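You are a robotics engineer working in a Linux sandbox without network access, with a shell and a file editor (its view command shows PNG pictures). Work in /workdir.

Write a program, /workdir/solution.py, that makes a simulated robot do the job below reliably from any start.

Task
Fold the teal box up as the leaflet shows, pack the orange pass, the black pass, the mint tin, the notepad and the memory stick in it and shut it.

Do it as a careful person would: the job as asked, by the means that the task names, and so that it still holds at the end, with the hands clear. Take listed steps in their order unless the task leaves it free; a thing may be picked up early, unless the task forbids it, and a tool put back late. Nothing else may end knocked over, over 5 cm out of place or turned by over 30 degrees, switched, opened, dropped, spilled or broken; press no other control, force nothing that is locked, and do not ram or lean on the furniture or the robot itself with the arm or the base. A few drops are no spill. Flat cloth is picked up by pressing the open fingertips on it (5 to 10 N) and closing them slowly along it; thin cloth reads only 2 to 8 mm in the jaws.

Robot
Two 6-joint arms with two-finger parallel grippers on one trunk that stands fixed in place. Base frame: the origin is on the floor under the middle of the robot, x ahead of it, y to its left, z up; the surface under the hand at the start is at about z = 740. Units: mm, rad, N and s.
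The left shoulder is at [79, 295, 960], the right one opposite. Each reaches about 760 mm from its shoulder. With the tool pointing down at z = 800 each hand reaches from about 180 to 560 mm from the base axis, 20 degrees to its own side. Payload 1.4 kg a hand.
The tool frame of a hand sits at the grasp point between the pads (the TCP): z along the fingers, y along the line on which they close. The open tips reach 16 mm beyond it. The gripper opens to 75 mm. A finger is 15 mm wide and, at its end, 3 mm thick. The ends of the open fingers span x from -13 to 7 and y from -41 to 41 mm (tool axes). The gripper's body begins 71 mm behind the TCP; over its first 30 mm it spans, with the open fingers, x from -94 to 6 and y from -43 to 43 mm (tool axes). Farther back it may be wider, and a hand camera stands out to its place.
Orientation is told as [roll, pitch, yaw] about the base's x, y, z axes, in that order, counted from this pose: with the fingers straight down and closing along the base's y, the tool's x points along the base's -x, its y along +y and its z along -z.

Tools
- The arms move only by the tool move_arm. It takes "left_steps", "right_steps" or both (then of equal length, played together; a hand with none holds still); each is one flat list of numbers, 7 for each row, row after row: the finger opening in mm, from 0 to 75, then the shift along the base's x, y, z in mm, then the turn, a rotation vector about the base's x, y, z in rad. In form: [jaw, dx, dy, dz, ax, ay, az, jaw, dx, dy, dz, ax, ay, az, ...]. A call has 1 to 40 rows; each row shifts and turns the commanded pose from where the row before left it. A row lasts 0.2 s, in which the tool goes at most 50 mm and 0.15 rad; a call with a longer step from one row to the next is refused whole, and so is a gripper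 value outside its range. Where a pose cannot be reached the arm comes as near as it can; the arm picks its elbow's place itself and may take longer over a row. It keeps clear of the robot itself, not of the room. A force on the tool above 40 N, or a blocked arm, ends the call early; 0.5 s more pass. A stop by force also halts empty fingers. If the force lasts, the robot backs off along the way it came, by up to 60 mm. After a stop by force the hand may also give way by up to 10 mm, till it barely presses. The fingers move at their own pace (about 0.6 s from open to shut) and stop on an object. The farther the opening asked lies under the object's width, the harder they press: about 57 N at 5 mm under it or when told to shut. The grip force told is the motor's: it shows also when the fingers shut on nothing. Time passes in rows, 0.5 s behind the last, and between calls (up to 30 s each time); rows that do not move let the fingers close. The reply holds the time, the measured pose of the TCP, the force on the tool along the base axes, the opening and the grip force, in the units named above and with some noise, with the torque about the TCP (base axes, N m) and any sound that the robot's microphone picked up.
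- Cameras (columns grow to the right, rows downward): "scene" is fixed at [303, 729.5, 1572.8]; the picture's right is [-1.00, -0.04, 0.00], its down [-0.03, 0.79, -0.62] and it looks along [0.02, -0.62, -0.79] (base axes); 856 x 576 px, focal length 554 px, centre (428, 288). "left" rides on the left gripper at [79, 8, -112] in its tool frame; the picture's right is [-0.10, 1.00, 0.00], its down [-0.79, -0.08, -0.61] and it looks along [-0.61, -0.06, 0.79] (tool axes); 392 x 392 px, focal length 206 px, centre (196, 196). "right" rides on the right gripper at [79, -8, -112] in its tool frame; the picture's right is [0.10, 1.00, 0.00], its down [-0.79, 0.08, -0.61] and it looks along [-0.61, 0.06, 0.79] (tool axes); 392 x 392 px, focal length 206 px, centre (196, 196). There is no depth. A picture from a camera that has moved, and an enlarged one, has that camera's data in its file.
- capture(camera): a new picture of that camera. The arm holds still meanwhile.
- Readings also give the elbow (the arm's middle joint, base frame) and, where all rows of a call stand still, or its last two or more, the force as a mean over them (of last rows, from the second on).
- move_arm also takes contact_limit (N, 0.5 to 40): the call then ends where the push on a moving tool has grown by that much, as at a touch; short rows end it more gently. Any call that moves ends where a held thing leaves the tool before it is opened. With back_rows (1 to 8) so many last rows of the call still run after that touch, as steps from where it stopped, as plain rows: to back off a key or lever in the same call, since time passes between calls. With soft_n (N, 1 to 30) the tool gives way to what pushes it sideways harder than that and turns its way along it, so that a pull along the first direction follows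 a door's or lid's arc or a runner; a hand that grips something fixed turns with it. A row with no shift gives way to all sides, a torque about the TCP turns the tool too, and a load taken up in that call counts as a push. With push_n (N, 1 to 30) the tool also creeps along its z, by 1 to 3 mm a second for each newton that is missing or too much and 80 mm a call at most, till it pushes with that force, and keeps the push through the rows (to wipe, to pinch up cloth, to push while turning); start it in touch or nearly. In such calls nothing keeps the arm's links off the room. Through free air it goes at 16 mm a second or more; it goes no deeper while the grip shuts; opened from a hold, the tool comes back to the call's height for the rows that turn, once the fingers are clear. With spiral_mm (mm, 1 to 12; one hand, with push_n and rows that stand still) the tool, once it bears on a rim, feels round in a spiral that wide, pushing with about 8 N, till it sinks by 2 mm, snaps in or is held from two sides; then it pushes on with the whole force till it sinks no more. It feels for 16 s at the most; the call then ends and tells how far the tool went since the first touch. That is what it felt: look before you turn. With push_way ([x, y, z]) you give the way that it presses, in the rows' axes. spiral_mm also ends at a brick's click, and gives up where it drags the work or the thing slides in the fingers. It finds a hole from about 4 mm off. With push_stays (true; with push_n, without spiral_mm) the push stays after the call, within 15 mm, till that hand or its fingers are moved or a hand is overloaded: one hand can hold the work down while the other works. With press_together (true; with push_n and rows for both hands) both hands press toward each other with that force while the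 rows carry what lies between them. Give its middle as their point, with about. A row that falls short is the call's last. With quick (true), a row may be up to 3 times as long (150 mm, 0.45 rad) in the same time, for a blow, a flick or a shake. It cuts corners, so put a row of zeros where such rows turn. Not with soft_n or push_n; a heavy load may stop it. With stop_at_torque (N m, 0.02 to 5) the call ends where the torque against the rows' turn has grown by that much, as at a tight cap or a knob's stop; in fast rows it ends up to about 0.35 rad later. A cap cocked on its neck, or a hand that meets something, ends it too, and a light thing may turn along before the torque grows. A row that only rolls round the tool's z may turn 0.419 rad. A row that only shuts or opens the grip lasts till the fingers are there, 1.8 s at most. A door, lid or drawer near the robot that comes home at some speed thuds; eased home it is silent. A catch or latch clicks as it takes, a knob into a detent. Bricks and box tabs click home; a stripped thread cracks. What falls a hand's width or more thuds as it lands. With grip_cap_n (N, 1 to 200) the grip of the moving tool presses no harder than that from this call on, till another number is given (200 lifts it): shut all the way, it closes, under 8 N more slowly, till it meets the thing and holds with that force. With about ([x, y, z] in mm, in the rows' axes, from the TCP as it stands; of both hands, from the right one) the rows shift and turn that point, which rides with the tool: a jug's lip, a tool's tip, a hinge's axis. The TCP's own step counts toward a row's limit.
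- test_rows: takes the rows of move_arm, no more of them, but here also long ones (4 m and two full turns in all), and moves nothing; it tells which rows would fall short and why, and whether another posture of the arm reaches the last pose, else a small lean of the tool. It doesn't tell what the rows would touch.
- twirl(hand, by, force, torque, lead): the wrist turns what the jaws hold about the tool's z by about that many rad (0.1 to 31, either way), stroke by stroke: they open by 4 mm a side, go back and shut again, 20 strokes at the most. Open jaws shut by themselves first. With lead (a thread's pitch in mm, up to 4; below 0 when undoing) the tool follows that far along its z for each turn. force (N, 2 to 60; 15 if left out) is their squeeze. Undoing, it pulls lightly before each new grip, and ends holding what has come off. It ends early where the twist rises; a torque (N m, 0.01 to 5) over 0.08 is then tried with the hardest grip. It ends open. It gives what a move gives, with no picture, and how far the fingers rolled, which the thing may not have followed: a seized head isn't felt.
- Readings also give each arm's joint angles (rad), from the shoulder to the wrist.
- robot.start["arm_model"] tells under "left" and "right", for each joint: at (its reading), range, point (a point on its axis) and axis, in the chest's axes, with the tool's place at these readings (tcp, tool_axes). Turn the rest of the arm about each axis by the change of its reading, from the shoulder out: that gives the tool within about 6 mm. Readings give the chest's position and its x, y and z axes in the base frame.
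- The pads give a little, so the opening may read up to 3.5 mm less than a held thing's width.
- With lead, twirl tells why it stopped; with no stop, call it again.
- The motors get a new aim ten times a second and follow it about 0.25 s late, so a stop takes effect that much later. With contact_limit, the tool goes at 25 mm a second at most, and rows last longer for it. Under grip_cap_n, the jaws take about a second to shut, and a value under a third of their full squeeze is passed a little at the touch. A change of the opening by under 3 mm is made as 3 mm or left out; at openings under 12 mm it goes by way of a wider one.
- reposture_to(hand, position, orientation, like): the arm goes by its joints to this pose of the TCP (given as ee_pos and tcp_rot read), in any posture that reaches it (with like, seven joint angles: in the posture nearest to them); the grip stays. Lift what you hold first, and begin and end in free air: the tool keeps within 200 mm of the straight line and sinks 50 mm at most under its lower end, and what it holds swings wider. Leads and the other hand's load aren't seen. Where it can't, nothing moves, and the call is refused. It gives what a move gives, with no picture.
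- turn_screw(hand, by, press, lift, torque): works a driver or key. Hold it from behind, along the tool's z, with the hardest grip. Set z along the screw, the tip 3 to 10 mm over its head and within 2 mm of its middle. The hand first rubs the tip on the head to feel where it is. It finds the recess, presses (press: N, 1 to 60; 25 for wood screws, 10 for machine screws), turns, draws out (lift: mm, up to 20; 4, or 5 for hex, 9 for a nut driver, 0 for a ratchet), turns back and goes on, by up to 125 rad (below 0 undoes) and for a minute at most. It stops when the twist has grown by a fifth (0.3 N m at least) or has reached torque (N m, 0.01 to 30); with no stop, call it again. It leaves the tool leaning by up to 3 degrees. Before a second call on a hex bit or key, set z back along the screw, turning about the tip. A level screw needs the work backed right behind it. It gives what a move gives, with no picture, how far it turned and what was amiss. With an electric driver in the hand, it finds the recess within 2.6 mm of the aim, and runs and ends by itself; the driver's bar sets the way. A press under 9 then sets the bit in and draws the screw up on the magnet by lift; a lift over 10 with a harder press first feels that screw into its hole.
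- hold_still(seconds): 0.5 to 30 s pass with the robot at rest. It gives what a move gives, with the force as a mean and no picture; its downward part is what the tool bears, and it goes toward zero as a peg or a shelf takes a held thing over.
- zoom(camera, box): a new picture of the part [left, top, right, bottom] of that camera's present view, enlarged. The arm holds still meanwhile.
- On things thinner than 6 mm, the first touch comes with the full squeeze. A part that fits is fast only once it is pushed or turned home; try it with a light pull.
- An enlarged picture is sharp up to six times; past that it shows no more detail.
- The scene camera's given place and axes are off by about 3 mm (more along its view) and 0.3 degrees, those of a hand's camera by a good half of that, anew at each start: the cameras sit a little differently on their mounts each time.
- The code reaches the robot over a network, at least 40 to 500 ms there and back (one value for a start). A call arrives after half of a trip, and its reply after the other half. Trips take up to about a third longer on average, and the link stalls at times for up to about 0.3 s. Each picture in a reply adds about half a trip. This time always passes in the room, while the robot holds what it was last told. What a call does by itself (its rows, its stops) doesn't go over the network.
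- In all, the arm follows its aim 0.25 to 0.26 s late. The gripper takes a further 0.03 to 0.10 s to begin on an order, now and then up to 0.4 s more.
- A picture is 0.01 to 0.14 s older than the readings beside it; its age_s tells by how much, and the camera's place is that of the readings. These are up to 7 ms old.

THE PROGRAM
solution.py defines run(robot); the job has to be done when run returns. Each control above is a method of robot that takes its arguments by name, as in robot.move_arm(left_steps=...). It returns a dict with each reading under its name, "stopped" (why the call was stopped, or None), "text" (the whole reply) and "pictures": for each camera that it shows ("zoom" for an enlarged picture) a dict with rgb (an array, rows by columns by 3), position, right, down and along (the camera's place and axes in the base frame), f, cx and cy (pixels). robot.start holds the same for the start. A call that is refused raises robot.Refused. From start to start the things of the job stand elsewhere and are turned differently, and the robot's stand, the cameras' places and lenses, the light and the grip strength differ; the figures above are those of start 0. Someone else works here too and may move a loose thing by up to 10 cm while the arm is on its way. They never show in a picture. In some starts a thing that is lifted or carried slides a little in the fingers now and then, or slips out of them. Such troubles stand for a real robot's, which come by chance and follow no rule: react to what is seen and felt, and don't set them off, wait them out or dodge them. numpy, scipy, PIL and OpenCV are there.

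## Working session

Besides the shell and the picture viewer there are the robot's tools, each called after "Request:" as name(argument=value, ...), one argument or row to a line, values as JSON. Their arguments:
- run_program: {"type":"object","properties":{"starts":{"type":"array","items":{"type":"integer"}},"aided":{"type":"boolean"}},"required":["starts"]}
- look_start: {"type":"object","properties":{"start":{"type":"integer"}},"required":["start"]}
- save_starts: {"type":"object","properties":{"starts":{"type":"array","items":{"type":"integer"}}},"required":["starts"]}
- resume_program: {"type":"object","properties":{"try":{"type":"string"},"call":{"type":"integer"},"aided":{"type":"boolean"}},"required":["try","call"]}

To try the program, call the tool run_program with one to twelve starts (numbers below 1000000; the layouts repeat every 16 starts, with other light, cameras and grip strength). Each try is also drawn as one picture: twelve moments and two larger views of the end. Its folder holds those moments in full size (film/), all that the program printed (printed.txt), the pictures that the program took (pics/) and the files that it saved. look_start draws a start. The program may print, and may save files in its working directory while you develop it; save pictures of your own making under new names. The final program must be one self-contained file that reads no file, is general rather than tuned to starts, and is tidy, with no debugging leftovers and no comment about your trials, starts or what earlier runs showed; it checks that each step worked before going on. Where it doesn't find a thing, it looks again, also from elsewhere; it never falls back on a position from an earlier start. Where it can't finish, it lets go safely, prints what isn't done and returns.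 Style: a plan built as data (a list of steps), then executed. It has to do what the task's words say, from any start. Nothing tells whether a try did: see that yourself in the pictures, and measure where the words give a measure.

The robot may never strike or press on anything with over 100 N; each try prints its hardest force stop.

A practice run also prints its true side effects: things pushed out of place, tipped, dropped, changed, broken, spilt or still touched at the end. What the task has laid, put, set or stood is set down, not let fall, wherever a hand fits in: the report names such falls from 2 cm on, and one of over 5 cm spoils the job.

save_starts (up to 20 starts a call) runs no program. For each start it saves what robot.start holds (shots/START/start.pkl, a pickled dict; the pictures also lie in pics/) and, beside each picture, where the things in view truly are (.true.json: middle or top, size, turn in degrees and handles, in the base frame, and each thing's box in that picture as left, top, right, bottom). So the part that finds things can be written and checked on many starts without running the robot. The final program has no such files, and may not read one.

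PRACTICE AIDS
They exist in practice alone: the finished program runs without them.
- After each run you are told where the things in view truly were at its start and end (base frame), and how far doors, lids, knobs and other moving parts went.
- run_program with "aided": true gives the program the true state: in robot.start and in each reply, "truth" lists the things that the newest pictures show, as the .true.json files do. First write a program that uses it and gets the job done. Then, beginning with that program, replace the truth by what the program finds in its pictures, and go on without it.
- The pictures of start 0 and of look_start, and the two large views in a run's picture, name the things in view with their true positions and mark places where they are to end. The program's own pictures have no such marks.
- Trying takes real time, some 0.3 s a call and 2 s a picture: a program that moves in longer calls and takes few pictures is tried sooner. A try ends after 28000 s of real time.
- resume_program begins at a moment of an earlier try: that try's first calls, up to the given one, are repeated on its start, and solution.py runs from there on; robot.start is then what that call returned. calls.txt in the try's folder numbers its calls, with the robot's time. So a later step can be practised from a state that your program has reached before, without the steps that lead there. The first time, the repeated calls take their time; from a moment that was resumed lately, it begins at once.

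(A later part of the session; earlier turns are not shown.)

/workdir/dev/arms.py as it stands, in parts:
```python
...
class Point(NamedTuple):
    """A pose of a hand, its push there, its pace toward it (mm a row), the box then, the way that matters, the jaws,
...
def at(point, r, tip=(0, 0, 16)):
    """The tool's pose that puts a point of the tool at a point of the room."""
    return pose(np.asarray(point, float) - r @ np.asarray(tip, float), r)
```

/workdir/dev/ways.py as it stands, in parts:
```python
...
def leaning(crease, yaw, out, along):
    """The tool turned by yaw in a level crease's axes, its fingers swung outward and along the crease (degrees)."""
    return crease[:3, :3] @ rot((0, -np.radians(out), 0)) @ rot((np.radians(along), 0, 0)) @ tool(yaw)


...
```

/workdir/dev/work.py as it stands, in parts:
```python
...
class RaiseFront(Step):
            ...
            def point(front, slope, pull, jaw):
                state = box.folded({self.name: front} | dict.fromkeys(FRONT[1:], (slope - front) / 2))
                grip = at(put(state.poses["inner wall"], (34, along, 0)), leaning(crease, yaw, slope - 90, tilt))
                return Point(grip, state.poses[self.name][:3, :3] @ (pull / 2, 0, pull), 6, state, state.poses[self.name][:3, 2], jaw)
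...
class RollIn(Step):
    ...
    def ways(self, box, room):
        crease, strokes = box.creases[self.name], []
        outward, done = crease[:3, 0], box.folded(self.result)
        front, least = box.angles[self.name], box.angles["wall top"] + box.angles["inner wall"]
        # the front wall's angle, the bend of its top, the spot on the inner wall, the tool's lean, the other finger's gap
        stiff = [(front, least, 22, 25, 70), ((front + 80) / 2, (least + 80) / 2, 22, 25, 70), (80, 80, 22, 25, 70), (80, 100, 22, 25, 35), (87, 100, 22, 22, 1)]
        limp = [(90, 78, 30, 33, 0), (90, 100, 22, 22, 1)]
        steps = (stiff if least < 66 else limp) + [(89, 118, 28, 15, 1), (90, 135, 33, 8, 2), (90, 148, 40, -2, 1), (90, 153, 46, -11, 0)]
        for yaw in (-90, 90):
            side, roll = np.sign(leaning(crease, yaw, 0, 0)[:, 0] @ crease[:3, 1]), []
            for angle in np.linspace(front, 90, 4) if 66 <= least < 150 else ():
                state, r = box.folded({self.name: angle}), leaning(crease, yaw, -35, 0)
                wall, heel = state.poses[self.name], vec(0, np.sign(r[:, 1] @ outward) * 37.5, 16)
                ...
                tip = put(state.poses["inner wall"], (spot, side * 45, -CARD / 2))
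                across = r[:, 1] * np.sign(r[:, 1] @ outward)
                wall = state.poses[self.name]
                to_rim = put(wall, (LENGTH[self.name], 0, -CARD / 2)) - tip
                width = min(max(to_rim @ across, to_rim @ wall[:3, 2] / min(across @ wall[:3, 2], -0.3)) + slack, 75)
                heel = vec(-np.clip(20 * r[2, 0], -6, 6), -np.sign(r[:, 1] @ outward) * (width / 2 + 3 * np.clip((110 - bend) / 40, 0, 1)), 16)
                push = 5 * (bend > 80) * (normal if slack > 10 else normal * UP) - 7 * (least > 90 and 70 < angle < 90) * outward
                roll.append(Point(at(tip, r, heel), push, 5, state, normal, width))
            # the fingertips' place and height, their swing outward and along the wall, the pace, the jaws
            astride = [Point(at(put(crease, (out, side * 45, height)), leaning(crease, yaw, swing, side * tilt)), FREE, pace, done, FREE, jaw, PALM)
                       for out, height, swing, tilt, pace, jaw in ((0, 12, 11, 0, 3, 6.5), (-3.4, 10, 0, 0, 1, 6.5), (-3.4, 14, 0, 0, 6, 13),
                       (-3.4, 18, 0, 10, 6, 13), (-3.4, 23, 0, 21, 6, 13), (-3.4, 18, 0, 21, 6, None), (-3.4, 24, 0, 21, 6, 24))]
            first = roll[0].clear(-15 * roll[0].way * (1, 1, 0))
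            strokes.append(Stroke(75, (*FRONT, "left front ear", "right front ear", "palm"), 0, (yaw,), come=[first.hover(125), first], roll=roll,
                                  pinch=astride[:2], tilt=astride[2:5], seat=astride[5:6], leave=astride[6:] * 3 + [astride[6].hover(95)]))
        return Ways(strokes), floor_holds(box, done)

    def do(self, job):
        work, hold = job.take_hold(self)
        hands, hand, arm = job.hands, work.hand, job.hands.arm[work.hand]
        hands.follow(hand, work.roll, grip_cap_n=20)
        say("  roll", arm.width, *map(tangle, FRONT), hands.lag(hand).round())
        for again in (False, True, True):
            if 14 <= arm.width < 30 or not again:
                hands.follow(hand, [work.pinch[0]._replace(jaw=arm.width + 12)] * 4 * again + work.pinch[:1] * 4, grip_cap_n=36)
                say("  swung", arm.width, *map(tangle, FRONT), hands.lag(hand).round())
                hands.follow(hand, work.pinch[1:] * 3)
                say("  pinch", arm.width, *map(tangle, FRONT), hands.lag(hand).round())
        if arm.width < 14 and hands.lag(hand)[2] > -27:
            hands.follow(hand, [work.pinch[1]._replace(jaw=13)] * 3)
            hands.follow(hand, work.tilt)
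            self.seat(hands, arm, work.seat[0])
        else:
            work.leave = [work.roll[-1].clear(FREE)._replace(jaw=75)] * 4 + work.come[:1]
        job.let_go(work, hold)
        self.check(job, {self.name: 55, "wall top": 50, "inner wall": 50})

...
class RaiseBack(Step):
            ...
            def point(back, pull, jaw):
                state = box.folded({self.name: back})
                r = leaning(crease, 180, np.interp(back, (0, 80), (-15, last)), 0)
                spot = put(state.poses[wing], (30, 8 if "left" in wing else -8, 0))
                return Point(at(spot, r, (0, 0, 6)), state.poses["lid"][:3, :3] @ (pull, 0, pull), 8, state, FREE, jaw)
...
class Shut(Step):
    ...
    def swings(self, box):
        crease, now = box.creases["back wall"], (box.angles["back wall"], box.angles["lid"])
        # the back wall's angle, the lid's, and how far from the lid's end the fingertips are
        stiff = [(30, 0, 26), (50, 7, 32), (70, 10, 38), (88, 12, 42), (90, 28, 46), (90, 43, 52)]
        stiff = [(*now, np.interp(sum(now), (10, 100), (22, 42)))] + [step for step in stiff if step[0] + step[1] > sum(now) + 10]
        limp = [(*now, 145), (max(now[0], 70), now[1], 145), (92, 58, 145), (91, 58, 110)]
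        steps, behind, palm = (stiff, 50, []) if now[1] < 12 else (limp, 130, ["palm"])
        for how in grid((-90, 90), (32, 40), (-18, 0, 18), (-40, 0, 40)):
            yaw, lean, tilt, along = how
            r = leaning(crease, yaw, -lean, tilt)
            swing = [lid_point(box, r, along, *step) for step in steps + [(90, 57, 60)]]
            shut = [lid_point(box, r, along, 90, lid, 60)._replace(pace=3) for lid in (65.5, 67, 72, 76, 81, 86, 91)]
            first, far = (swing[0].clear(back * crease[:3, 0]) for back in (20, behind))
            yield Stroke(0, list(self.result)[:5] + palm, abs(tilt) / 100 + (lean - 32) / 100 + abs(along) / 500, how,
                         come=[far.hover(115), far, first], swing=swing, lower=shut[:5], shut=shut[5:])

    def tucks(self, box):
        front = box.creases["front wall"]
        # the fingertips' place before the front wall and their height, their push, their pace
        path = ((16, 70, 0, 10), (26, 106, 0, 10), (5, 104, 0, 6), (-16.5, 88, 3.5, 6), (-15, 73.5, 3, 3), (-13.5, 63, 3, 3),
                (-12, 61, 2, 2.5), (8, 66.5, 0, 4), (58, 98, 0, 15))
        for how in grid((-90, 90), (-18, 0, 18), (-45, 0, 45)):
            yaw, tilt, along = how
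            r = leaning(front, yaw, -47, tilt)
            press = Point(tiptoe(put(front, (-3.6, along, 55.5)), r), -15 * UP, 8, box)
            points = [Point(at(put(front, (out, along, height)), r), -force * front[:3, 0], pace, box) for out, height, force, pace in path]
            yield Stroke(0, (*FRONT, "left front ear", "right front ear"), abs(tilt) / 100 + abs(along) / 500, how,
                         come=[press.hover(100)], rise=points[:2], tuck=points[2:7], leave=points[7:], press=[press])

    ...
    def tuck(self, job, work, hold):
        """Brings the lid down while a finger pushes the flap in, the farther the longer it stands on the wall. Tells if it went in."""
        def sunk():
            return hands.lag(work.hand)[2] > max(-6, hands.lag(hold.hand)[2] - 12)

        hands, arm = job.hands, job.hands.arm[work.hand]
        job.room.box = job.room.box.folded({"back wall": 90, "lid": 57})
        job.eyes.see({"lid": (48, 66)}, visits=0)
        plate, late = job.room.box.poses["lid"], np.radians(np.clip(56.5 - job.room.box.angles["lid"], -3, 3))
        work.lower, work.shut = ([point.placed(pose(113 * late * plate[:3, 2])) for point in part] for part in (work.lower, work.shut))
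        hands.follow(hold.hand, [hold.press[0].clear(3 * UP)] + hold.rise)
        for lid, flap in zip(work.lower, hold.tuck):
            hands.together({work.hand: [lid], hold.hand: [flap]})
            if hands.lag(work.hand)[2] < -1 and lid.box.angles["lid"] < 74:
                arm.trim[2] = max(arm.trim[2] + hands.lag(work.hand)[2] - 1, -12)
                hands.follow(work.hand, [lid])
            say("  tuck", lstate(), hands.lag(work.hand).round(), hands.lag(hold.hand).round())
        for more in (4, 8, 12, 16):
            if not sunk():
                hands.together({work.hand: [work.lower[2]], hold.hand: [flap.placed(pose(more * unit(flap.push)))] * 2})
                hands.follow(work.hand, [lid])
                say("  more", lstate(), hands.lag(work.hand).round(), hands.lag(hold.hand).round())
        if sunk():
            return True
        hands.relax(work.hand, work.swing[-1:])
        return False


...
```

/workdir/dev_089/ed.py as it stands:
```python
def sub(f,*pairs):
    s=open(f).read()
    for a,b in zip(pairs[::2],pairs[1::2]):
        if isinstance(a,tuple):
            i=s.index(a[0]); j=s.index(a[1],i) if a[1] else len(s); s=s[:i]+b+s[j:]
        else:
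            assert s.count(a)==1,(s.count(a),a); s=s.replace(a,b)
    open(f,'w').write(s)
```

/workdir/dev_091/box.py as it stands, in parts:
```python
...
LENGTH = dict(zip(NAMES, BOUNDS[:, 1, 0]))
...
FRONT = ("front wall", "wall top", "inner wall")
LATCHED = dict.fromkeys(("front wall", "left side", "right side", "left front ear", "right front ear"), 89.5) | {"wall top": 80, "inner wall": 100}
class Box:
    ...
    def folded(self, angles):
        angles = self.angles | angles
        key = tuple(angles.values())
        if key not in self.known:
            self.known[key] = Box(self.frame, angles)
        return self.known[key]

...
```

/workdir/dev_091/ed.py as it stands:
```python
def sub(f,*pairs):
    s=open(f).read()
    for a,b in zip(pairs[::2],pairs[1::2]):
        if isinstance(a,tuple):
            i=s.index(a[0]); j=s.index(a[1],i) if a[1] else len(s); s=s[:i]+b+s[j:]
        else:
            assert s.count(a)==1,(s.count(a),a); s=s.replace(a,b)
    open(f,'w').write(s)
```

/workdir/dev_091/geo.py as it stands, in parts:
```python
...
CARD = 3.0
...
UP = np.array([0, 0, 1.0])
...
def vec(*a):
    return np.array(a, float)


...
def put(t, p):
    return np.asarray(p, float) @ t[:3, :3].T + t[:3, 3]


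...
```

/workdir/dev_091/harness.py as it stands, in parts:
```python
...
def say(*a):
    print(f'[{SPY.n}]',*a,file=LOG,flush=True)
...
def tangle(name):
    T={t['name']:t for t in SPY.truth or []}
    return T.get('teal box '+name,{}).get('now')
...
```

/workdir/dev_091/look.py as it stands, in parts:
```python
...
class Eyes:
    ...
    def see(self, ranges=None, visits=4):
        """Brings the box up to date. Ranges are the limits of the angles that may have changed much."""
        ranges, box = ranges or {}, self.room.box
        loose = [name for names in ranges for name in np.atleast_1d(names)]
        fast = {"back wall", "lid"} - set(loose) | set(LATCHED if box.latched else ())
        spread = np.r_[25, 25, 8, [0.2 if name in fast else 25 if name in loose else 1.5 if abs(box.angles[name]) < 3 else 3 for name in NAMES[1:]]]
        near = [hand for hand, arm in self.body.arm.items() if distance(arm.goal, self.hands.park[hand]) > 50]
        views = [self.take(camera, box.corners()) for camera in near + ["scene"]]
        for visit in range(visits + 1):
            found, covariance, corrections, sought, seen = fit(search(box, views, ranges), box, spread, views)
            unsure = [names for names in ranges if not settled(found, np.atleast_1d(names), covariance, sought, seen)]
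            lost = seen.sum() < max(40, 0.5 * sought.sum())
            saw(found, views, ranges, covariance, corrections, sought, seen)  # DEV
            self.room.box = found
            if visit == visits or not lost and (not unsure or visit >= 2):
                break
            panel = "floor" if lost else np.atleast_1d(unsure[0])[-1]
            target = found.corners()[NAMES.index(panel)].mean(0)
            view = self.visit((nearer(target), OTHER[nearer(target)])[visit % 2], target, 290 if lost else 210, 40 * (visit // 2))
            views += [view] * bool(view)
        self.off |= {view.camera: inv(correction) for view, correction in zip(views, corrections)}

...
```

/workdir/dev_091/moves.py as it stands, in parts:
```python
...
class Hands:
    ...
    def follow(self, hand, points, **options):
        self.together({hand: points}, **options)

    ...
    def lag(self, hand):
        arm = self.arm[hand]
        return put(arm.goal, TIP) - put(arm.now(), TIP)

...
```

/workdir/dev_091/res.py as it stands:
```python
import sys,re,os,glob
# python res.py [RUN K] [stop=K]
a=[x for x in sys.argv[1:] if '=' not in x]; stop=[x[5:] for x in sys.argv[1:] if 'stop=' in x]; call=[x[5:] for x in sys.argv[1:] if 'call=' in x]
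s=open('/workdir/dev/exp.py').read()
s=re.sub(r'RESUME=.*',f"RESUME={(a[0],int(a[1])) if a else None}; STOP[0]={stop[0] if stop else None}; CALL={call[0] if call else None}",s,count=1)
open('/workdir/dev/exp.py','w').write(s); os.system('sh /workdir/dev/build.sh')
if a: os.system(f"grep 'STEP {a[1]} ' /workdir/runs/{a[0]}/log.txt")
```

```bash
cd /workdir/dev; python - <<'E'
from ed import sub
sub('work.py','for lid in (65.5, 67, 72, 76, 81, 86, 91)','for lid in (65, 67, 72, 76, 81, 86, 91)',
 '(26, 106, 0, 10), (5, 104, 0, 6), (-16.5, 88, 3.5, 6), (-15, 73.5, 3, 3)','(26, 105, 0, 10), (5, 102.5, 0, 6), (-16.5, 87, 3.5, 6), (-15, 73, 3, 3)',
 'for more in (4, 8, 12, 16):','for more in range(4, 29, 4):')
E
awk '/STEP 19/,/STEP 20/' ../runs/091_start109/log.txt | cut -c1-150;  awk '/STEP 19/,/STEP 20/' ../runs/091_start103/log.txt | cut -c1-150; python res.py 091_start109 19 call=430 stop=20
```

```text
[391] STEP 19 RollIn front wall t 867 cpu 35
[391]  settle [0.41] r(90,) l(25, 55, 45, 34, 315) [335. -60.   0.]
[391]  slide 1.0 l(0, 200, 0, 0, 0) r(0, 10, 0, 0, 0)
[403]  see lrs 299/378 349,-61,8 e0,0,0 l1,0,-1 r1,-1,0
[403]  settle [0.21] r(90,) l(25, 55, 45, 34, 315) [335. -60.   0.]
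[403]  slide 1.0 l(0, 200, 0, 0, 0) r(0, 10, 0, 0, 0)
[415]  see lrs 301/386 347,-58,6 e0,0,0 l1,0,-1 r0,0,0
[415]  settle [0.41] r(90,) l(25, 55, 45, 34, 315) 
[420]  see lrs 320/425 347,-58,6 e1,0,0 l1,1,0 r-1,-2,1
[423]   roll 36.4 86.2 76.9 26.3 [  3.  -1. -37.]
[424]   swung 7.3 83.5 81.2 23.6 [  3. -15. -40.]
[425]   pinch 5.7 83.4 82.3 22.2 [  3. -11. -44.]
[430]  see lrs 307/435 348,-59,6 e1,0,0 l0,0,0 r0,-2,1 F37~1(36) T71~1(70) Lf81~2(86)
[430]  settle [0.38] r(90,) l(25, 55, 45, 34, 315) 
[434]   roll 36.7 90.6 79.7 21.0 [  2.   7. -38.]
[435]   swung 8.6 89.9 83.6 16.9 [  3.  -9. -41.]
[436]   pinch 7.3 83.5 92.3 11.9 [  1.  -1. -44.]
[441]  see lrs 332/466 349,-63,6 e1,-1,0 l1,0,0 r0,2,1 F55~0(51) T69~2(72) Lf82~1(88)
[441]  settle [0.33] r(90,) l(25, 55, 45, 34, 315) 
[446]   roll 36.7 82.9 80.9 24.5 [  2.   6. -38.]
[447]   swung 7.0 80.3 83.0 24.6 [  4. -14. -39.]
[448]   pinch 6.2 77.6 88.0 20.5 [  2.  -9. -43.]
[453]  see lrs 311/435 350,-63,6 e0,0,0 l1,1,0 r0,-2,1 F51~1(51) T74~2(73)
[453]  settle [0.32] r(90,) l(25, 55, 45, 34, 315) 
[456]   roll 36.1 85.9 78.2 25.8 [  3.   6. -38.]
[457]   swung 7.3 81.7 81.9 25.4 [  4. -13. -40.]
[458]   pinch 7.0 80.8 84.8 22.6 [  3.  -9. -43.]
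[463]  see lrs 384/500 351,-64,6 e0,0,0 l0,1,0 r0,-2,1 F40~1(40) T76~1(73)
[463]  settle [0.32] r(90,) l(25, 55, 45, 34, 315) 
[467]   roll 37.2 90.3 74.8 45.0 [  3.  -2. -26.]
[468]   swung 21.6 90.5 95.9 62.1 [  2.  -4. -18.]
[469]   pinch 16.4 89.0 95.3 65.0 [  2.  -1. -22.]
[470]   swung 15.1 90.5 68.6 108.9 [ 2.  0. -6.]
[471]   pinch 8.6 90.0 69.4 110.6 [ 2.  2. -7.]
[473] ADRIFT 5 5
[478]   seat 6.5 9.4 9.0 89.7 90.0 90.5 heard: click, click
[480]   seat 10 10.4 1.6 89.5 91.1 88.6 heard: click, click
[485]  see lrs 202/250 353,-66,6 e1,0,0 l0,0,1 r0,-1,0
[485] STEP 20 Fold right lid wing t 1065 cpu 42
[399] STEP 19 RollIn front wall t 789 cpu 33
[399]  settle [0.85] r(90,) l(25, 55, 45, 34, 315) 
[404]  see lrs 268/432 339,-79,9 e1,1,0 l0,1,0 r-1,0,2
[405] ADRIFT 12 12
[409] ADRIFT 7 7
[413]   roll 36.8 69.1 93.8 13.9 [ -1.  11. -41.]
[414]   swung 7.2 69.2 93.2 14.7 [  2. -10. -41.]
[415]   pinch 7.2 69.4 93.4 14.3 [  3.  -7. -43.]
[416] ADRIFT 12 12
[423]  see lrs 231/402 340,-81,8 e1,1,0 l0,1,1 r-1,-1,2 F38~1(38) T73~1(72)
[423]  settle [0.85] r(90,) l(25, 55, 45, 34, 315) 
[427]   roll 36.4 73.5 90.9 16.8 [ -2.  14. -40.]
[428]   swung 6.4 73.5 90.2 17.9 [  2.  -8. -41.]
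[429]   pinch 6.4 73.3 93.0 13.5 [  2.  -4. -43.]
[434]  see lrs 306/478 341,-81,8 e1,1,0 l0,1,1 r-1,-1,1 F32~1(32) T73~1(72)
[434]  settle [0.84] r(90,) l(25, 55, 45, 34, 315) 
[438]   roll 36.0 88.7 97.6 50.4 [ 1.  2. -6.]
[439]   swung 23.2 90.5 88.2 72.9 [  1.  -5. -13.]
[440]   pinch 16.8 88.8 84.6 80.6 [  1.  -1. -15.]
[441]   swung 13.6 90.5 70.4 109.7 [ 0.  0. -3.]
[442]   pinch 8.8 89.9 73.0 107.2 [ 1.  2. -4.]
[446]   seat 10 10.0 1.3 89.5 91.0 89.2 heard: click, click
[451]  see lrs 183/305 343,-82,8 e2,1,0 l1,0,1 r-1,0,0
[451] STEP 20 Fold right lid wing t 890 cpu 35
[391] STEP 19 RollIn front wall t 867 cpu 35
```

Request:
resume_program(
  try="091_start109",
  call=430,
  aided=true,
)

```text
start 109: the program ran to its end; ended at 1973 s after 392 calls; force stops 1, the hardest at 75 N; side effects: none; picture: runs/098_start109/film.png
truly, at the start (base frame, mm): teal box middle [382.0, -137.0, 741.0], turned 31.0 degrees; orange pass middle [371.0, -456.0, 748.0], turned -34.0 degrees; teal box inside top [381.0, -136.0, 743.0], turned 31.0 degrees; black pass middle [572.0, -341.0, 748.0], turned 129.0 degrees; mint tin middle [492.0, 338.0, 749.0], turned -11.0 degrees; notepad middle [458.0, 226.0, 749.0], turned -91.0 degrees; memory stick middle [537.0, 448.0, 749.0], turned -5.0 degrees; teal box left side middle [268.0, -205.0, 741.0], turned to 0.0 degrees (shut 90.0, open 0.0); teal box left front ear middle [328.0, -306.0, 741.0], turned to -0.0 degrees (shut 90.0, open 0.0); teal box front wall middle [443.0, -239.0, 741.0], turned to -0.0 degrees (shut 90.0, open 0.0); teal box wall top middle [458.0, -264.0, 741.0], turned to -0.0 degrees (shut 90.0, open 0.0); teal box left back ear middle [208.0, -104.0, 741.0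], turned to 0.0 degrees (shut 90.0, open 0.0); teal box back wall middle [322.0, -35.0, 741.0], turned to -0.0 degrees (shut 90.0, open 0.0); teal box inner wall middle [473.0, -289.0, 741.0], turned to -0.0 degrees (shut 90.0, open 0.0); teal box right side middle [497.0, -69.0, 741.0], turned to 0.0 degrees (shut 90.0, open 0.0); teal box right front ear middle [557.0, -170.0, 741.0], turned to -0.0 degrees (shut 90.0, open 0.0)
truly, at the end (base frame, mm): teal box middle [362.0, -86.0, 742.0], turned 2.0 degrees; orange pass middle [371.0, -456.0, 748.0], turned -34.0 degrees; teal box inside top [362.0, -84.0, 743.0], turned 2.0 degrees; black pass middle [481.0, -514.0, 748.0], turned 108.0 degrees; mint tin middle [492.0, 338.0, 749.0], turned -11.0 degrees; notepad middle [408.0, 504.0, 749.0], turned -47.0 degrees; memory stick middle [537.0, 448.0, 749.0], turned -5.0 degrees; teal box wall top middle [365.0, -175.0, 795.0], turned to 89.9 degrees (shut 90.0, open 0.0); teal box left back ear middle [282.0, 0.0, 768.0], turned to 89.9 degrees (shut 90.0, open 0.0); teal box inner wall middle [364.0, -171.0, 768.0], turned to 89.3 degrees (shut 90.0, open 0.0); teal box front wall middle [365.0, -178.0, 768.0], turned to 89.5 degrees (shut 90.0, open 0.0); teal box back wall middle [358.0, 32.0, 742.0], turned to 0.0 degrees (shut 90.0, open 0.0); teal box left side middle [255.0, -89.0, 768.0], turned to 90.0 degrees (shut 90.0, open 0.0); teal box right back ear middle [437.0, -1.0, 768.0], turned to 100.3 degrees (shut 90.0, open 0.0); teal box right side middle [469.0, -83.0, 768.0], turned to 89.3 degrees (shut 90.0, open 0.0); teal box lid middle [355.0, 145.0, 741.0], turned to -0.0 degrees (shut 90.0, open 0.0)
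truly, parts that move: teal box left side turns from 90 (shut) to 0 (open) degrees: 0 at the start, 0 to 160.4 on the way, 90 at the end; teal box left front ear turns from 90 (shut) to 0 (open) degrees: -0 at the start, -76.8 to 139.1 on the way, 89.6 at the end; teal box front wall turns from 90 (shut) to 0 (open) degrees: -0 at the start, -0.1 to 90.5 on the way, 89.5 at the end; teal box wall top turns from 90 (shut) to 0 (open) degrees: -0 at the start, -0 to 101.7 on the way, 89.9 at the end; teal box left back ear turns from 90 (shut) to 0 (open) degrees: 0 at the start, -76.8 to 152.9 on the way, 89.9 at the end; teal box back wall turns from 90 (shut) to 0 (open) degrees: -0 at the start, -0.1 to 4 on the way, 0 at the end; teal box inner wall turns from 90 (shut) to 0 (open) degrees: -0 at the start, -4.2 to 110 on the way, 89.3 at the end; teal box right side turns from 90 (shut) to 0 (open) degrees: 0 at the start, 0 to 145.2 on the way, 89.3 at the end
```

```bash
cd /workdir; cat runs/098_start109/log.txt | cut -c1-170; for d in runs/089_* runs/091_*; do echo "$d $(awk '/STEP 19/,/STEP 20/' $d/log.txt | grep -E "settle" | tail -1 | cut -c7-60) $(awk '/STEP 18/,/STEP 19/' $d/log.txt | grep see | tail -1 | grep -o 'F[0-9].*'| cut -c1-24) $(awk '/STEP 19/,/STEP 20/' $d/log.txt | grep -E " roll" | head -1 | cut -c7-70) n=$(awk '/STEP 19/,/STEP 20/' $d/log.txt | grep -c ' roll') seats=$(awk '/STEP 19/,/STEP 20/' $d/log.txt | grep -c ' seat')"; done
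```

```text
[436]  see lrs 337/463 348,-60,6 e1,0,0 l0,1,0 r0,-2,0 F37~1(36) T72~1(70)
[436] STEP 19 RollIn front wall t 959 cpu 1
[436]  settle [0.4] r(90,) l(25, 55, 45, 34, 315) [ 335. -120.    0.]
[436]  slide 1.0 l(0, 200, 0, 0, 0) r(0, 10, 0, 0, 0)
[448]  see lrs 334/388 341,-112,3 e0,0,0 l2,0,-1 r1,-1,1
[448]  settle [0.69] r(90,) l(25, 55, 45, 34, 315) 
[453]  see lrs 350/462 342,-112,3 e1,0,0 l1,0,-1 r0,-1,0
[456] LEFT 27 27
[459]   roll 35.4 60.4 54.0 16.3 [ 5. 12. -3.]
[460]   swung 23.4 71.3 36.2 13.6 [  2.  -2. -14.]
[461]   pinch 16.1 73.3 25.7 10.0 [  2.  -1. -19.]
[462]   swung 23.4 66.4 41.9 14.6 [  1.   3. -13.]
[463]   pinch 17.7 65.9 34.8 11.7 [  1.   4. -16.]
[464]   swung 12.2 74.7 33.5 9.4 [ -1.   1. -18.]
[465]   pinch 9.1 70.5 24.7 7.9 [ -1.   4. -20.]
[469] STOP stopped in row 7 (right hand): the force on the tool passed its limit at 75 N (the readings are from after the stop); the commanded pose is now the measured on
[469] TROUBLE an arm was stopped (stopped in row 7 (right hand): the force on the tool passed its limit at 75 N (the readings are from after the stop); the commanded pose
[478]  see lrs 222/282 353,-87,3 e0,0,0 l1,0,0 r0,-1,0 F17~2(17) T71~2(70)
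[478]  settle [-0.08] r(90,) l(-25, 55, 45, 18, 270) [ 335. -120.    0.]
[478]  slide 1.0 l(0, 200, 0, 0, 0) r(0, 10, 0, 0, 0)
[489]  see lrs 325/400 343,-115,2 e0,-1,0 l2,0,0 r0,0,0
[489]  settle [0.07] r(90,) l(-25, 55, 45, 18, 270) 
[494]  see lrs 371/459 344,-114,2 e1,0,0 l-1,1,1 r1,-3,2
[497] LEFT 31 31
[500]   roll 37.4 59.4 53.9 18.8 [ 5. 19. -4.]
[501]   swung 27.6 68.8 44.6 23.8 [  5.   6. -11.]
[502]   pinch 27.3 60.4 41.5 23.8 [  5.  10. -12.]
[503]   swung 23.4 68.5 39.8 12.5 [  3.   9. -15.]
[504]   pinch 15.1 71.1 28.0 12.1 [  1.   9. -19.]
[505]   swung 15.1 72.6 36.2 14.9 [  0.   8. -17.]
[506]   pinch 14.8 62.7 34.9 14.9 [  1.  15. -16.]
[511]  see lrs 314/480 343,-106,2 e0,0,0 l1,1,1 r0,-1,0 F40~1(39) T72~1(70)
[514]  see lrsr 413/598 343,-106,2 e0,0,0 l1,1,1 r0,-2,1 r0,-1,0 F39~1(39) T69~1(70)
[517]  see lrsrl 482/671 343,-106,2 e0,0,0 l1,1,1 r0,-2,1 r0,-1,0 l0,1,1 F39~1(39) T70~1(70)
[517]  settle [0.06] r(90,) l(-25, 55, 45, 18, 270) 
[522]  see lrs 299/464 343,-106,3 e1,0,0 l0,0,0 r0,-1,0
[525] LEFT 27 27
[528]   roll 36.7 57.3 54.4 19.0 [ 5. 20. -5.]
[529]   swung 26.0 68.7 43.7 22.1 [  5.   5. -11.]
[530]   pinch 25.7 61.2 40.3 22.3 [  5.   9. -12.]
[531]   swung 22.4 69.3 39.1 12.3 [  2.   8. -14.]
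[532]   pinch 16.1 68.2 32.1 11.3 [  2.  10. -17.]
[533]   swung 15.6 72.1 38.4 13.3 [  0.   8. -15.]
[534]   pinch 13.8 64.5 33.9 13.3 [  0.  13. -16.]
[538]   seat 6.5 7.8 6.8 4.5 84.1 20.3 
[539] LEFT 6 9
[543]   seat 8.8 5.2 4.7 3.4 81.1 19.2 
[545]   seat 0 2.6 21.1 1.2 74.6 23.7 
[546] LEFT 6 9
[550]   seat 6.5 6.8 4.7 2.2 80.5 22.8 
[552]   seat 8.8 9.1 3.3 1.2 81.0 24.9 
[554]   seat 0 2.3 26.0 0.7 73.6 24.6 
[555] LEFT 6 9
[559]   seat 6.5 7.0 3.4 1.4 79.2 24.5 
[561] ADRIFT 26 26
[564]   seat 8.8 9.1 2.3 3.5 78.0 25.1 
[566]   seat 0 2.6 25.5 0.9 72.2 25.1 
[568]   seat 6.5 7.0 3.1 0.3 76.6 27.4 
[570]   seat 8.8 8.6 3.4 1.9 80.1 25.0 
[572]   seat 0 2.6 13.0 0.4 71.7 26.0 
[574]   seat 10 10.1 2.2 1.4 78.5 27.7 
[579]  see lrs 208/352 351,-78,3 e0,1,0 l-1,1,1 r0,-3,0 F24~2(23) T70~2(73)
[579]  settle [-0.07] r(90,) l(-25, 55, 45, 18, 270) 
[584]  see lrs 328/470 352,-79,3 e1,0,0 l-1,1,1 r0,-2,1
[587] LEFT 29 31
[590]   roll 37.4 40.3 53.9 19.4 [ 4. 15. -1.]
[591]   swung 17.2 50.8 58.3 12.6 [  3.   6. -16.]
[592]   pinch 13.8 47.1 50.3 10.4 [  3.  10. -17.]
[594] LEFT 5 5
[598] LEFT 5 9
[602]   seat 6.5 6.2 3.0 0.5 77.0 26.0 
[604]   seat 8.8 9.4 3.4 0.2 80.5 26.2 
[606]   seat 0 2.3 25.0 0.9 72.6 24.2 
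[608] LEFT 4 26
[611]   seat 6.5 6.8 3.0 0.4 73.8 26.8 
[613]   seat 8.8 8.8 2.6 0.5 79.7 26.0 
[615]   seat 0 2.9 13.3 0.0 72.2 26.0 
[617]   seat 6.5 5.7 1.7 1.0 74.7 26.5 
[619]   seat 8.8 8.6 3.2 1.1 78.6 26.6 
[621]   seat 0 2.6 11.1 0.4 71.3 25.6 
[623]   seat 6.5 6.2 3.3 1.1 75.6 26.3 
[625]   seat 8.8 8.6 2.9 2.0 78.9 25.0 
[627]   seat 0 2.3 24.2 0.3 70.6 25.9 
[629]   seat 10 9.6 1.7 2.4 78.5 25.9 
[634]  see lrs 215/355 354,-47,4 e0,1,0 l-1,1,1 r0,-3,1 F24~2(23) T71~2(73)
[634]  settle [-0.38] r(90,) l(25, 55, 225, 34, 270) [ 335. -120.    0.]
[634]  slide 1.0 l(0, 200, 0, 0, 0) r(0, 10, 0, 0, 0)
[643]  see lrs 263/372 341,-109,2 e0,0,0 l1,0,0 r1,-1,1
[643]  settle [0.08] r(90,) l(-25, 55, 45, 18, 270) 
[648]  see lrs 321/477 342,-110,2 e1,0,0 l-1,1,1 r0,-2,1
[651] LEFT 31 31
[654]   roll 37.7 57.1 55.1 19.1 [  3.  26. -10.]
[655]   swung 25.5 72.2 41.4 22.5 [  3.  11. -13.]
[656]   pinch 24.4 65.1 36.2 22.5 [  4.  15. -15.]
[657]   swung 17.7 79.2 34.7 12.1 [  2.  10. -16.]
[658]   pinch 17.4 70.8 32.0 12.1 [  2.  15. -18.]
[659]   swung 22.4 71.3 44.0 17.2 [  1.  13. -12.]
[660]   pinch 21.3 62.5 41.6 17.2 [  1.  19. -13.]
[665]  see lrs 298/458 342,-110,2 e0,0,0 l1,1,0 r0,-1,0 F40~1(39) T76~1(73) Lf76~2(81)
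[665]  settle [0.08] r(90,) l(-25, 55, 45, 18, 270) 
[670] LEFT 27 27
[673]   roll 35.6 59.2 54.3 19.1 [ 5. 17. -4.]
[674]   swung 26.5 68.7 43.8 22.5 [  4.   4. -10.]
[675]   pinch 25.5 61.3 39.4 22.6 [  5.   7. -12.]
[676]   swung 23.1 66.9 40.5 12.8 [  1.   8. -13.]
[677]   pinch 16.6 68.1 27.2 7.1 [  1.   8. -18.]
[678]   swung 18.7 70.2 35.0 5.5 [  0.   6. -16.]
[679]   pinch 9.4 71.5 20.6 -0.9 [ -0.   9. -20.]
[683]   seat 6.5 7.5 5.1 5.9 83.9 17.9 
[685] LEFT 26 26
[688]   seat 8.8 8.6 3.1 7.2 81.5 18.8 
[690]   seat 0 2.6 19.3 1.3 80.6 17.9 
[691] LEFT 5 9
[695]   seat 6.5 6.8 3.4 3.9 82.5 18.9 
[697] LEFT 3 26
[700]   seat 8.8 8.6 2.0 2.8 76.0 20.7 
[702]   seat 0 2.3 26.4 0.9 77.7 19.2 
[704]   seat 6.5 6.8 3.0 2.4 81.4 20.0 
[706]   seat 8.8 8.6 2.3 3.3 81.2 21.0 
[708]   seat 0 2.6 13.5 1.4 77.0 19.7 
[709] LEFT 9 9
[713]   seat 6.5 6.8 1.9 1.5 80.3 21.1 
[715]   seat 8.8 8.3 2.4 0.8 81.6 21.9 
[717]   seat 0 2.9 12.1 1.2 73.7 21.2 
[719]   seat 10 10.4 2.1 1.9 80.3 21.6 
[724]  see lrs 232/349 354,-77,2 e1,0,0 l-1,0,1 r0,-1,0 F22~2(22) T68~2(66)
[724]  settle [-0.09] r(90,) l(-25, 55, 45, 18, 270) [ 335. -120.    0.]
[724]  slide 1.0 l(0, 200, 0, 0, 0) r(-55, -45, 45, 0, 0)
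[734]  see lrs 299/427 339,-115,1 e0,0,0 l2,0,0 r-1,-1,0
[734]  settle [0.09] r(90,) l(-25, 55, 45, 18, 270) 
[739]  see lrs 355/484 340,-114,1 e1,0,0 l-1,1,2 r0,-3,1
[742] LEFT 30 30
[745]   roll 35.6 60.9 51.9 14.7 [ 5. 19. -5.]
[746]   swung 16.4 80.6 25.7 1.1 [  3.   3. -20.]
[747]   pinch 8.6 86.1 5.9 -4.2 [  3.  -1. -24.]
[749] LEFT 5 5
[753] LEFT 8 9
[757]   seat 6.5 7.8 5.8 0.2 89.5 19.2 
[758] LEFT 6 9
[762]   seat 8.8 9.4 4.0 2.4 87.7 19.6 
[764]   seat 0 3.1 14.3 0.1 81.4 17.9 
[766]   seat 6.5 6.5 4.4 0.3 84.1 21.3 
[767] LEFT 5 9
[771]   seat 8.8 9.1 3.5 0.6 87.2 20.4 
[773]   seat 0 2.9 12.5 0.1 78.9 19.1 
[775]   seat 6.5 6.5 4.1 0.3 84.4 19.7 
[777] ADRIFT 26 26
[780]   seat 8.8 9.1 1.9 3.6 77.9 18.7 
[782]   seat 0 2.9 13.0 0.0 79.1 18.8 
[784]   seat 6.5 6.8 3.9 0.7 84.5 19.4 
[786] LEFT 2 26
[789]   seat 8.8 8.8 2.8 -0.0 71.2 21.8 
[791]   seat 0 2.6 12.8 -0.0 73.9 21.7 
[793] ADRIFT 26 26
[796]   seat 10 10.1 1.3 3.4 73.0 18.5 
[801]  see lrs 220/342 349,-77,2 e1,0,0 l-2,-1,1 r1,0,0 F23~2(22) T59~2(58)
[801]  settle [-0.02] r(90,) l(-25, 55, 45, 18, 270) 
[806]  see lrs 355/499 349,-77,2 e1,0,0 l-1,1,1 r0,-3,1
[809]   roll 36.9 90.5 98.0 48.9 [ 1.  1. -5.]
[810]   swung 12.5 90.5 70.1 110.0 [  1.   0. -12.]
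[811]   pinch 8.8 90.0 70.1 110.0 [  1.   2. -13.]
[815]   seat 6.5 9.4 8.2 89.7 90.0 90.5 heard: click, click
[817]   seat 10 9.9 1.6 89.5 90.6 89.3 heard: click, click
[822]  see lrs 264/337 349,-78,2 e1,0,0 l-1,0,2 r1,-1,1
[822] STEP 20 Fold right lid wing t 1972 cpu 23
[822] END cpu 22 clock None
runs/089_start56  settle [0.73] r(90,) l(25, 55, 45, 34, 315)  F46~1(48) T39~3(36)   roll 37.1 90.5 97.8 47.5 [ 1.  1. -5.] n=1 seats=2
runs/089_start59  settle [0.85] r(90,) l(25, 55, 45, 34, 315)  F38~1(41) T49~2(43)   roll 36.5 90.5 98.3 45.0 [-0. -0. -8.] n=1 seats=2
runs/089_start61    n=0 seats=0
runs/089_start63  settle [0.8] r(90,) l(25, 55, 45, 34, 315)  F41~1(44) T46~2(42)   roll 35.8 90.5 98.4 47.8 [ 1.  3. -6.] n=1 seats=2
runs/089_start64  settle [0.36] r(90,) l(25, 55, 45, 34, 315)  F54~1(45)! T36~3(46)! Lf   roll 36.6 90.5 98.4 45.7 [-0. -2. -6.] n=1 seats=3
runs/089_start65  settle [0.65] r(90,) l(25, 55, 45, 34, 315)  F32~2(41)! T53~3(42)!   roll 36.3 90.5 85.0 65.5 [ 0.  1. -3.] n=1 seats=2
runs/089_start66  settle [0.59] r(90,) l(25, 55, 45, 34, 315)  F48~1(48) T45~1(46) Ls91   roll 37.1 89.1 97.3 47.2 [ 1.  3. -7.] n=1 seats=2
runs/089_start68  settle [0.79] r(90,) l(25, 55, 45, 34, 315)  F38~2(42) T43~3(38)   roll 37.5 90.5 98.1 47.1 [-1.  0. -7.] n=1 seats=2
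runs/089_start70  settle [0.4] r(90,) l(25, 55, 45, 34, 315)  F38~2(41) T44~3(40)   roll 37.2 90.5 58.5 89.8 [-1.  0. -4.] n=1 seats=3
runs/089_start74  settle [0.62] l(-90,) r(-25, 55, 135, 34, 225)  F49~1(47) T45~1(46)   roll 37.1 90.5 98.3 46.2 [ 1. -2. -6.] n=1 seats=2
runs/089_start76  settle [0.45] r(90,) l(25, 55, 45, 34, 315)  F37~2(40) T47~2(41)   roll 36.8 90.5 97.6 49.9 [-1.  1. -3.] n=1 seats=2
runs/089_start78  settle [0.69] r(90,) l(25, 55, 45, 34, 315)  F37~1(38) T51~1(49)   roll 36.6 91.0 56.1 47.2 [  0.   4. -39.] n=1 seats=4
runs/091_start103  settle [0.84] r(90,) l(25, 55, 45, 34, 315)  F34~1(34) T56~1(56)   roll 36.8 69.1 93.8 13.9 [ -1.  11. -41.] n=3 seats=1
runs/091_start109  settle [0.32] r(90,) l(25, 55, 45, 34, 315)  F41~1(42) T55~2(54)   roll 36.4 86.2 76.9 26.3 [  3.  -1. -37.] n=5 seats=2
runs/091_start116  settle [0.83] r(90,) l(25, 55, 45, 34, 315)  F40~1(40) T43~1(40)   roll 37.8 90.6 91.7 28.0 [ -0.   4. -28.] n=1 seats=2
runs/091_start61  settle [0.55] r(90,) l(25, 55, 45, 34, 315)  F41~1(41) T41~3(41)   roll 36.6 90.5 98.2 47.9 [-0. -0. -6.] n=1 seats=2
runs/091_start67  settle [0.59] r(90,) l(25, 55, 45, 34, 315)  F47~1(46) T48~1(49)   roll 36.8 90.5 98.2 48.8 [-1.  3. -5.] n=1 seats=2
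runs/091_start69  settle [0.74] r(90,) l(25, 55, 45, 34, 315)  F37~1(40) T45~3(41)   roll 36.1 90.5 98.4 47.9 [ 0.  0. -7.] n=1 seats=2
runs/091_start71  settle [0.84] r(90,) l(25, 55, 45, 34, 315)  F46~1(47) T44~1(42)   roll 36.8 90.5 98.3 47.3 [ 0. -1. -5.] n=1 seats=2
runs/091_start72  settle [0.66] r(90,) l(25, 55, 45, 34, 315)  F49~1(49) T44~1(45)   roll 36.5 90.4 97.6 50.7 [-1.  3. -6.] n=1 seats=2
runs/091_start73  settle [0.9] r(90,) l(25, 55, 45, 34, 315)  F43~1(46) T44~2(39)   roll 35.9 90.5 98.2 45.6 [ 1.  2. -9.] n=1 seats=5
runs/091_start75  settle [0.57] r(90,) l(25, 55, 45, 34, 315)  F38~1(41) T47~2(42)   roll 35.8 90.5 98.0 45.6 [-0. -0. -9.] n=1 seats=2
runs/091_start77  settle [0.56] r(90,) l(25, 55, 45, 34, 315)  F40~2(42) T43~3(38)   roll 36.3 90.5 98.3 47.9 [-0.  1. -6.] n=1 seats=2
runs/091_start79  settle [0.87] r(90,) l(25, 55, 45, 34, 315)  F44~1(45) T48~1(47)   roll 35.6 90.1 97.8 48.3 [ 0.  0. -7.] n=1 seats=2
```

```bash
cd /workdir; diff <(awk '/^class RollIn/,/^class RaiseBack/' dev_091/work.py) <(awk '/^class RollIn/,/^class RaiseBack/' dev/work.py); for d in runs/091_start103 runs/091_start109 runs/091_start67; do awk '/STEP 13/,/STEP 14/' $d/log.txt | grep -E "see|bend|lift" | cut -c1-140 | tail -8; awk '/STEP 18/,/STEP 19/' $d/log.txt | cut -c1-140; done
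```

```text
3c3
<     result, names = LATCHED, FRONT
---
>     result, names, tries = LATCHED, FRONT, 9
11,13c11,13
<         stiff = [(front, least, 22, 25, 70), ((front + 80) / 2, (least + 80) / 2, 22, 25, 70), (80, 80, 22, 25, 70), (80, 100, 22, 25, 35)]
<         limp = [(front, least, 22, 35, 70), (55, 105, 30, 35, 25), (60, 112, 32, 35, 0), (72, 110, 30, 30, 0)]
<         steps = (stiff if least < 64 else limp) + [(87, 100, 22, 22, 1), (89, 118, 28, 15, 1), (90, 135, 33, 8, 2), (90, 148, 40, -2, 1), (90, 153, 46, -11, 0)]
---
>         stiff = [(front, least, 22, 25, 70), ((front + 80) / 2, (least + 80) / 2, 22, 25, 70), (80, 80, 22, 25, 70), (80, 100, 22, 25, 35), (87, 100, 22, 22, 1)]
>         limp = [(90, 78, 30, 33, 0), (90, 100, 22, 22, 1)]
>         steps = (stiff if least < 66 else limp) + [(89, 118, 28, 15, 1), (90, 135, 33, 8, 2), (90, 148, 40, -2, 1), (90, 153, 46, -11, 0)]
15a16,19
>             for angle in np.linspace(front, 90, 4) if 66 <= least < 150 else ():
>                 state, r = box.folded({self.name: angle}), leaning(crease, yaw, -35, 0)
>                 wall, heel = state.poses[self.name], vec(0, np.sign(r[:, 1] @ outward) * 37.5, 16)
>                 roll.append(Point(at(put(wall, (46, side * 45, -CARD / 2)), r, heel), 3 * wall[:3, 2], 5, state, -outward, 75))
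32c36
<             first = roll[0].clear(-14 * roll[0].way * (1, 1, 0))
---
>             first = roll[0].clear(-15 * roll[0].way * (1, 1, 0))
[321]   lift 71 66.0 57.2 G 4.6
[325]  see rs 126/261 339,-94,8 e1,0,0 r0,0,0 T11~2(8)
[327]  see rsr 249/405 339,-94,8 e1,0,0 r0,0,0 r0,0,0 T10~2(8)
[330]  see rs 151/261 339,-94,8 e1,0,0 r0,0,0
[343]   lift 70 70.4 66.4 63.6 58.4 48.8 40.0 15.2 6.0 G 4.4
[347]  see rs 137/299 338,-89,9 e1,0,0 r0,1,0 T67~1(66)
[349]  see rsr 230/450 338,-89,9 e1,0,0 r0,0,0 r0,0,0 T67~1(66)
[352]  see rsrl 297/556 338,-89,9 e1,0,0 r0,0,0 r0,0,0 l0,1,0 T67~1(66)
[366] STEP 18 RaiseFront front wall t 731 cpu 31
[366]  settle [0.85] r(90, 0, -25, 115) l(25, 55, 45, 34, 315) 
[371]  see lrs 197/355 338,-89,9 e0,1,0 l1,1,0 r-2,0,1 F12~1(0)! T55~1(66)!
[371]  settle [0.85] r(90, 0, -25, 115) l(25, 55, 45, 34, 315) 
[375]  see lrs 174/340 338,-89,9 e1,0,0 l0,1,0 r-1,-1,1 F9~1(0)! T55~3(66)!
[376] ADRIFT 13 13
[380] ADRIFT 2 2
[384] ADRIFT 29 29
[388] ADRIFT 3 3
[391]   front 68.6 47.6 -1.0 short -2.6 2.4
[392] ADRIFT 16 16
[399]  see lrs 231/379 339,-76,9 e1,3,0 l0,4,0 r0,-6,1 F34~1(34) T56~1(56)
[399] STEP 19 RollIn front wall t 789 cpu 33
[324]  see rs 221/272 333,-63,11 e0,0,0 r0,-1,-1
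[331]   lift 71 66.0 62.7 G 7.3
[335]  see rs 219/274 333,-62,11 e0,0,0 r0,0,0 T10~3(8)
[349]   lift 70 67.9 66.0 64.7 63.4 60.6 53.3 52.0 43.4 G 5.2
[353]  see rs 190/265 333,-56,11 e0,0,0 r0,-1,0 T32~2(30)
[364]   lift 62 61.6 51.7 42.1 19.0 11.2 G 6.2
[368]  see rs 169/250 333,-55,12 e1,0,0 r0,-1,0 T73~1(72)
[376] STEP 18 RaiseFront front wall t 832 cpu 34
[376]  settle [0.69] r(90, 0, 0, 115) l(-25, 55, 45, 18, 270) 
[381]  see lrs 231/394 333,-52,12 e0,3,0 l-2,2,1 r1,-8,-1
[386]   front 85.7 23.9 4.8 short 1.5 2.3
[391]  see lrs 238/365 334,-56,12 e1,0,0 l-2,-1,1 r1,-1,0 F41~1(42) T55~2(54)
[391] STEP 19 RollIn front wall t 867 cpu 35
[316]  see rs 277/349 360,-176,11 e1,0,0 r0,-1,0
[325]   lift 71 69.0 65.1 G 8.0
[329]  see rs 275/345 360,-174,11 e1,0,0 r0,0,0 T13~3(11)
[344]   lift 70 68.3 67.2 65.1 58.4 48.8 39.1 17.9 9.2 G 4.9
[348]  see rs 245/339 360,-167,11 e1,1,0 r0,-1,0 T73~2(70)
[356] STEP 18 RaiseFront front wall t 717 cpu 28
[356]  settle [0.65] r(90, 0, -25, 115) l(25, 55, 45, 34, 315) 
[361]  see lrs 286/395 359,-165,11 e0,3,0 l0,1,0 r1,-6,1
[362] ADRIFT 13 13
[366] ADRIFT 2 2
[370] ADRIFT 31 31
[374] ADRIFT 4 4
[378] ADRIFT 1 1
[381]   front 84.1 28.0 0.2 short -1.1 2.5
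[382] ADRIFT 16 16
[389]  see lrs 274/414 361,-165,11 e0,1,0 l0,0,0 r0,-1,2 F47~1(46) T48~1(49)
[389] STEP 19 RollIn front wall t 782 cpu 29
```

```bash
cd /workdir/dev; python - <<'E'
s=open('work.py').read()
a=s.index("        # the front wall's angle, the bend of its top"); b=s.index("            # the fingertips' place and height, their swing outward")
new='''        # the front wall's angle, the bend of its top, the spot on the inner wall, the tool's lean, the other finger's gap and its push
        stiff = [(front, least, 22, 25, 70, 0), ((front + 80) / 2, (least + 80) / 2, 22, 25, 70, 0), (80, 80, 22, 25, 70, 0),
                 (80, 100, 22, 25, 35, 0), (87, 100, 22, 22, 1, 0)]
        limp = [(front, least, 22, 36, 45, 0), ((front + 66) / 2, (least + 96) / 2, 24, 36, 45, 0), (66, 96, 26, 36, 42, 0), (68, 96, 27, 36, 30, 0),
                (70, 96, 28, 36, 20, 0), (72, 95, 28, 36, 10, 0), (76, 92, 28, 36, 0, 4), (90, 80, 28, 36, 0, 6), (90, 100, 28, 26, 0, 3)]
        steps = (stiff if least < 0 else limp) + [(89, 118, 28, 15, 1, 0), (90, 135, 33, 8, 2, 0), (90, 148, 40, -2, 1, 0), (90, 153, 46, -11, 0, 0)]
        for yaw in (-90, 90):
            side, roll = np.sign(leaning(crease, yaw, 0, 0)[:, 0] @ crease[:3, 1]), []
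            for angle, bend, spot, lean, slack, backing in steps if least < 150 else [(90, least, 40, 0, 25, 0), steps[-1]]:
                bend = max(bend, least if least > 150 else min(least, 184 - angle))
                state = box.folded({self.name: angle, "wall top": bend / 2, "inner wall": bend / 2})
                r, normal = leaning(crease, yaw, -lean, 0), state.poses["inner wall"][:3, 2]
                tip = put(state.poses["inner wall"], (spot, side * 45, -CARD / 2))
                across = r[:, 1] * np.sign(r[:, 1] @ outward)
                wall = state.poses[self.name]
                to_rim = put(wall, (LENGTH[self.name], 0, -CARD / 2)) - tip
                width = min(max(to_rim @ across, to_rim @ wall[:3, 2] / min(across @ wall[:3, 2], -0.3)) + slack, 75)
                heel = vec(-np.clip(20 * r[2, 0], -6, 6), -np.sign(r[:, 1] @ outward) * (width / 2 + 3 * np.clip((110 - bend) / 40, 0, 1)), 16)
                push = np.clip((bend - least) / 10, 0, 5) * (normal if slack > 5 else normal * UP) - backing * outward
                roll.append(Point(at(tip, r, heel), push, 5, state, normal, width))
'''
s=s[:a]+new+s[b:]
s=s.replace('''        hands.follow(hand, work.roll, grip_cap_n=20)
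        say("  roll"''','''        for point in work.roll: hands.follow(hand, [point], grip_cap_n=20); say("  r", round(point.jaw), arm.width, *map(tangle, FRONT), tangle("left front ear"), tangle("right front ear"), hands.lag(hand).round())  # DEV
        hands.follow(hand, work.roll[-1:], grip_cap_n=20)
        say("  roll"''')
s=s.replace("result, names, tries = LATCHED, FRONT, 9","result, names, tries = LATCHED, FRONT, 1")
open('work.py','w').write(s)
from ed import sub
sub('look.py','''fast = {"back wall", "lid"} - set(loose) | set(LATCHED if box.latched else ())''','''fast = {"back wall", "lid", *["front wall"] * int(box.angles["front wall"] < 3)} - set(loose) | set(LATCHED if box.latched else ())''')
E
python res.py 091_start109 19 call=430 stop=20
```

```text
[391] STEP 19 RollIn front wall t 867 cpu 35
```

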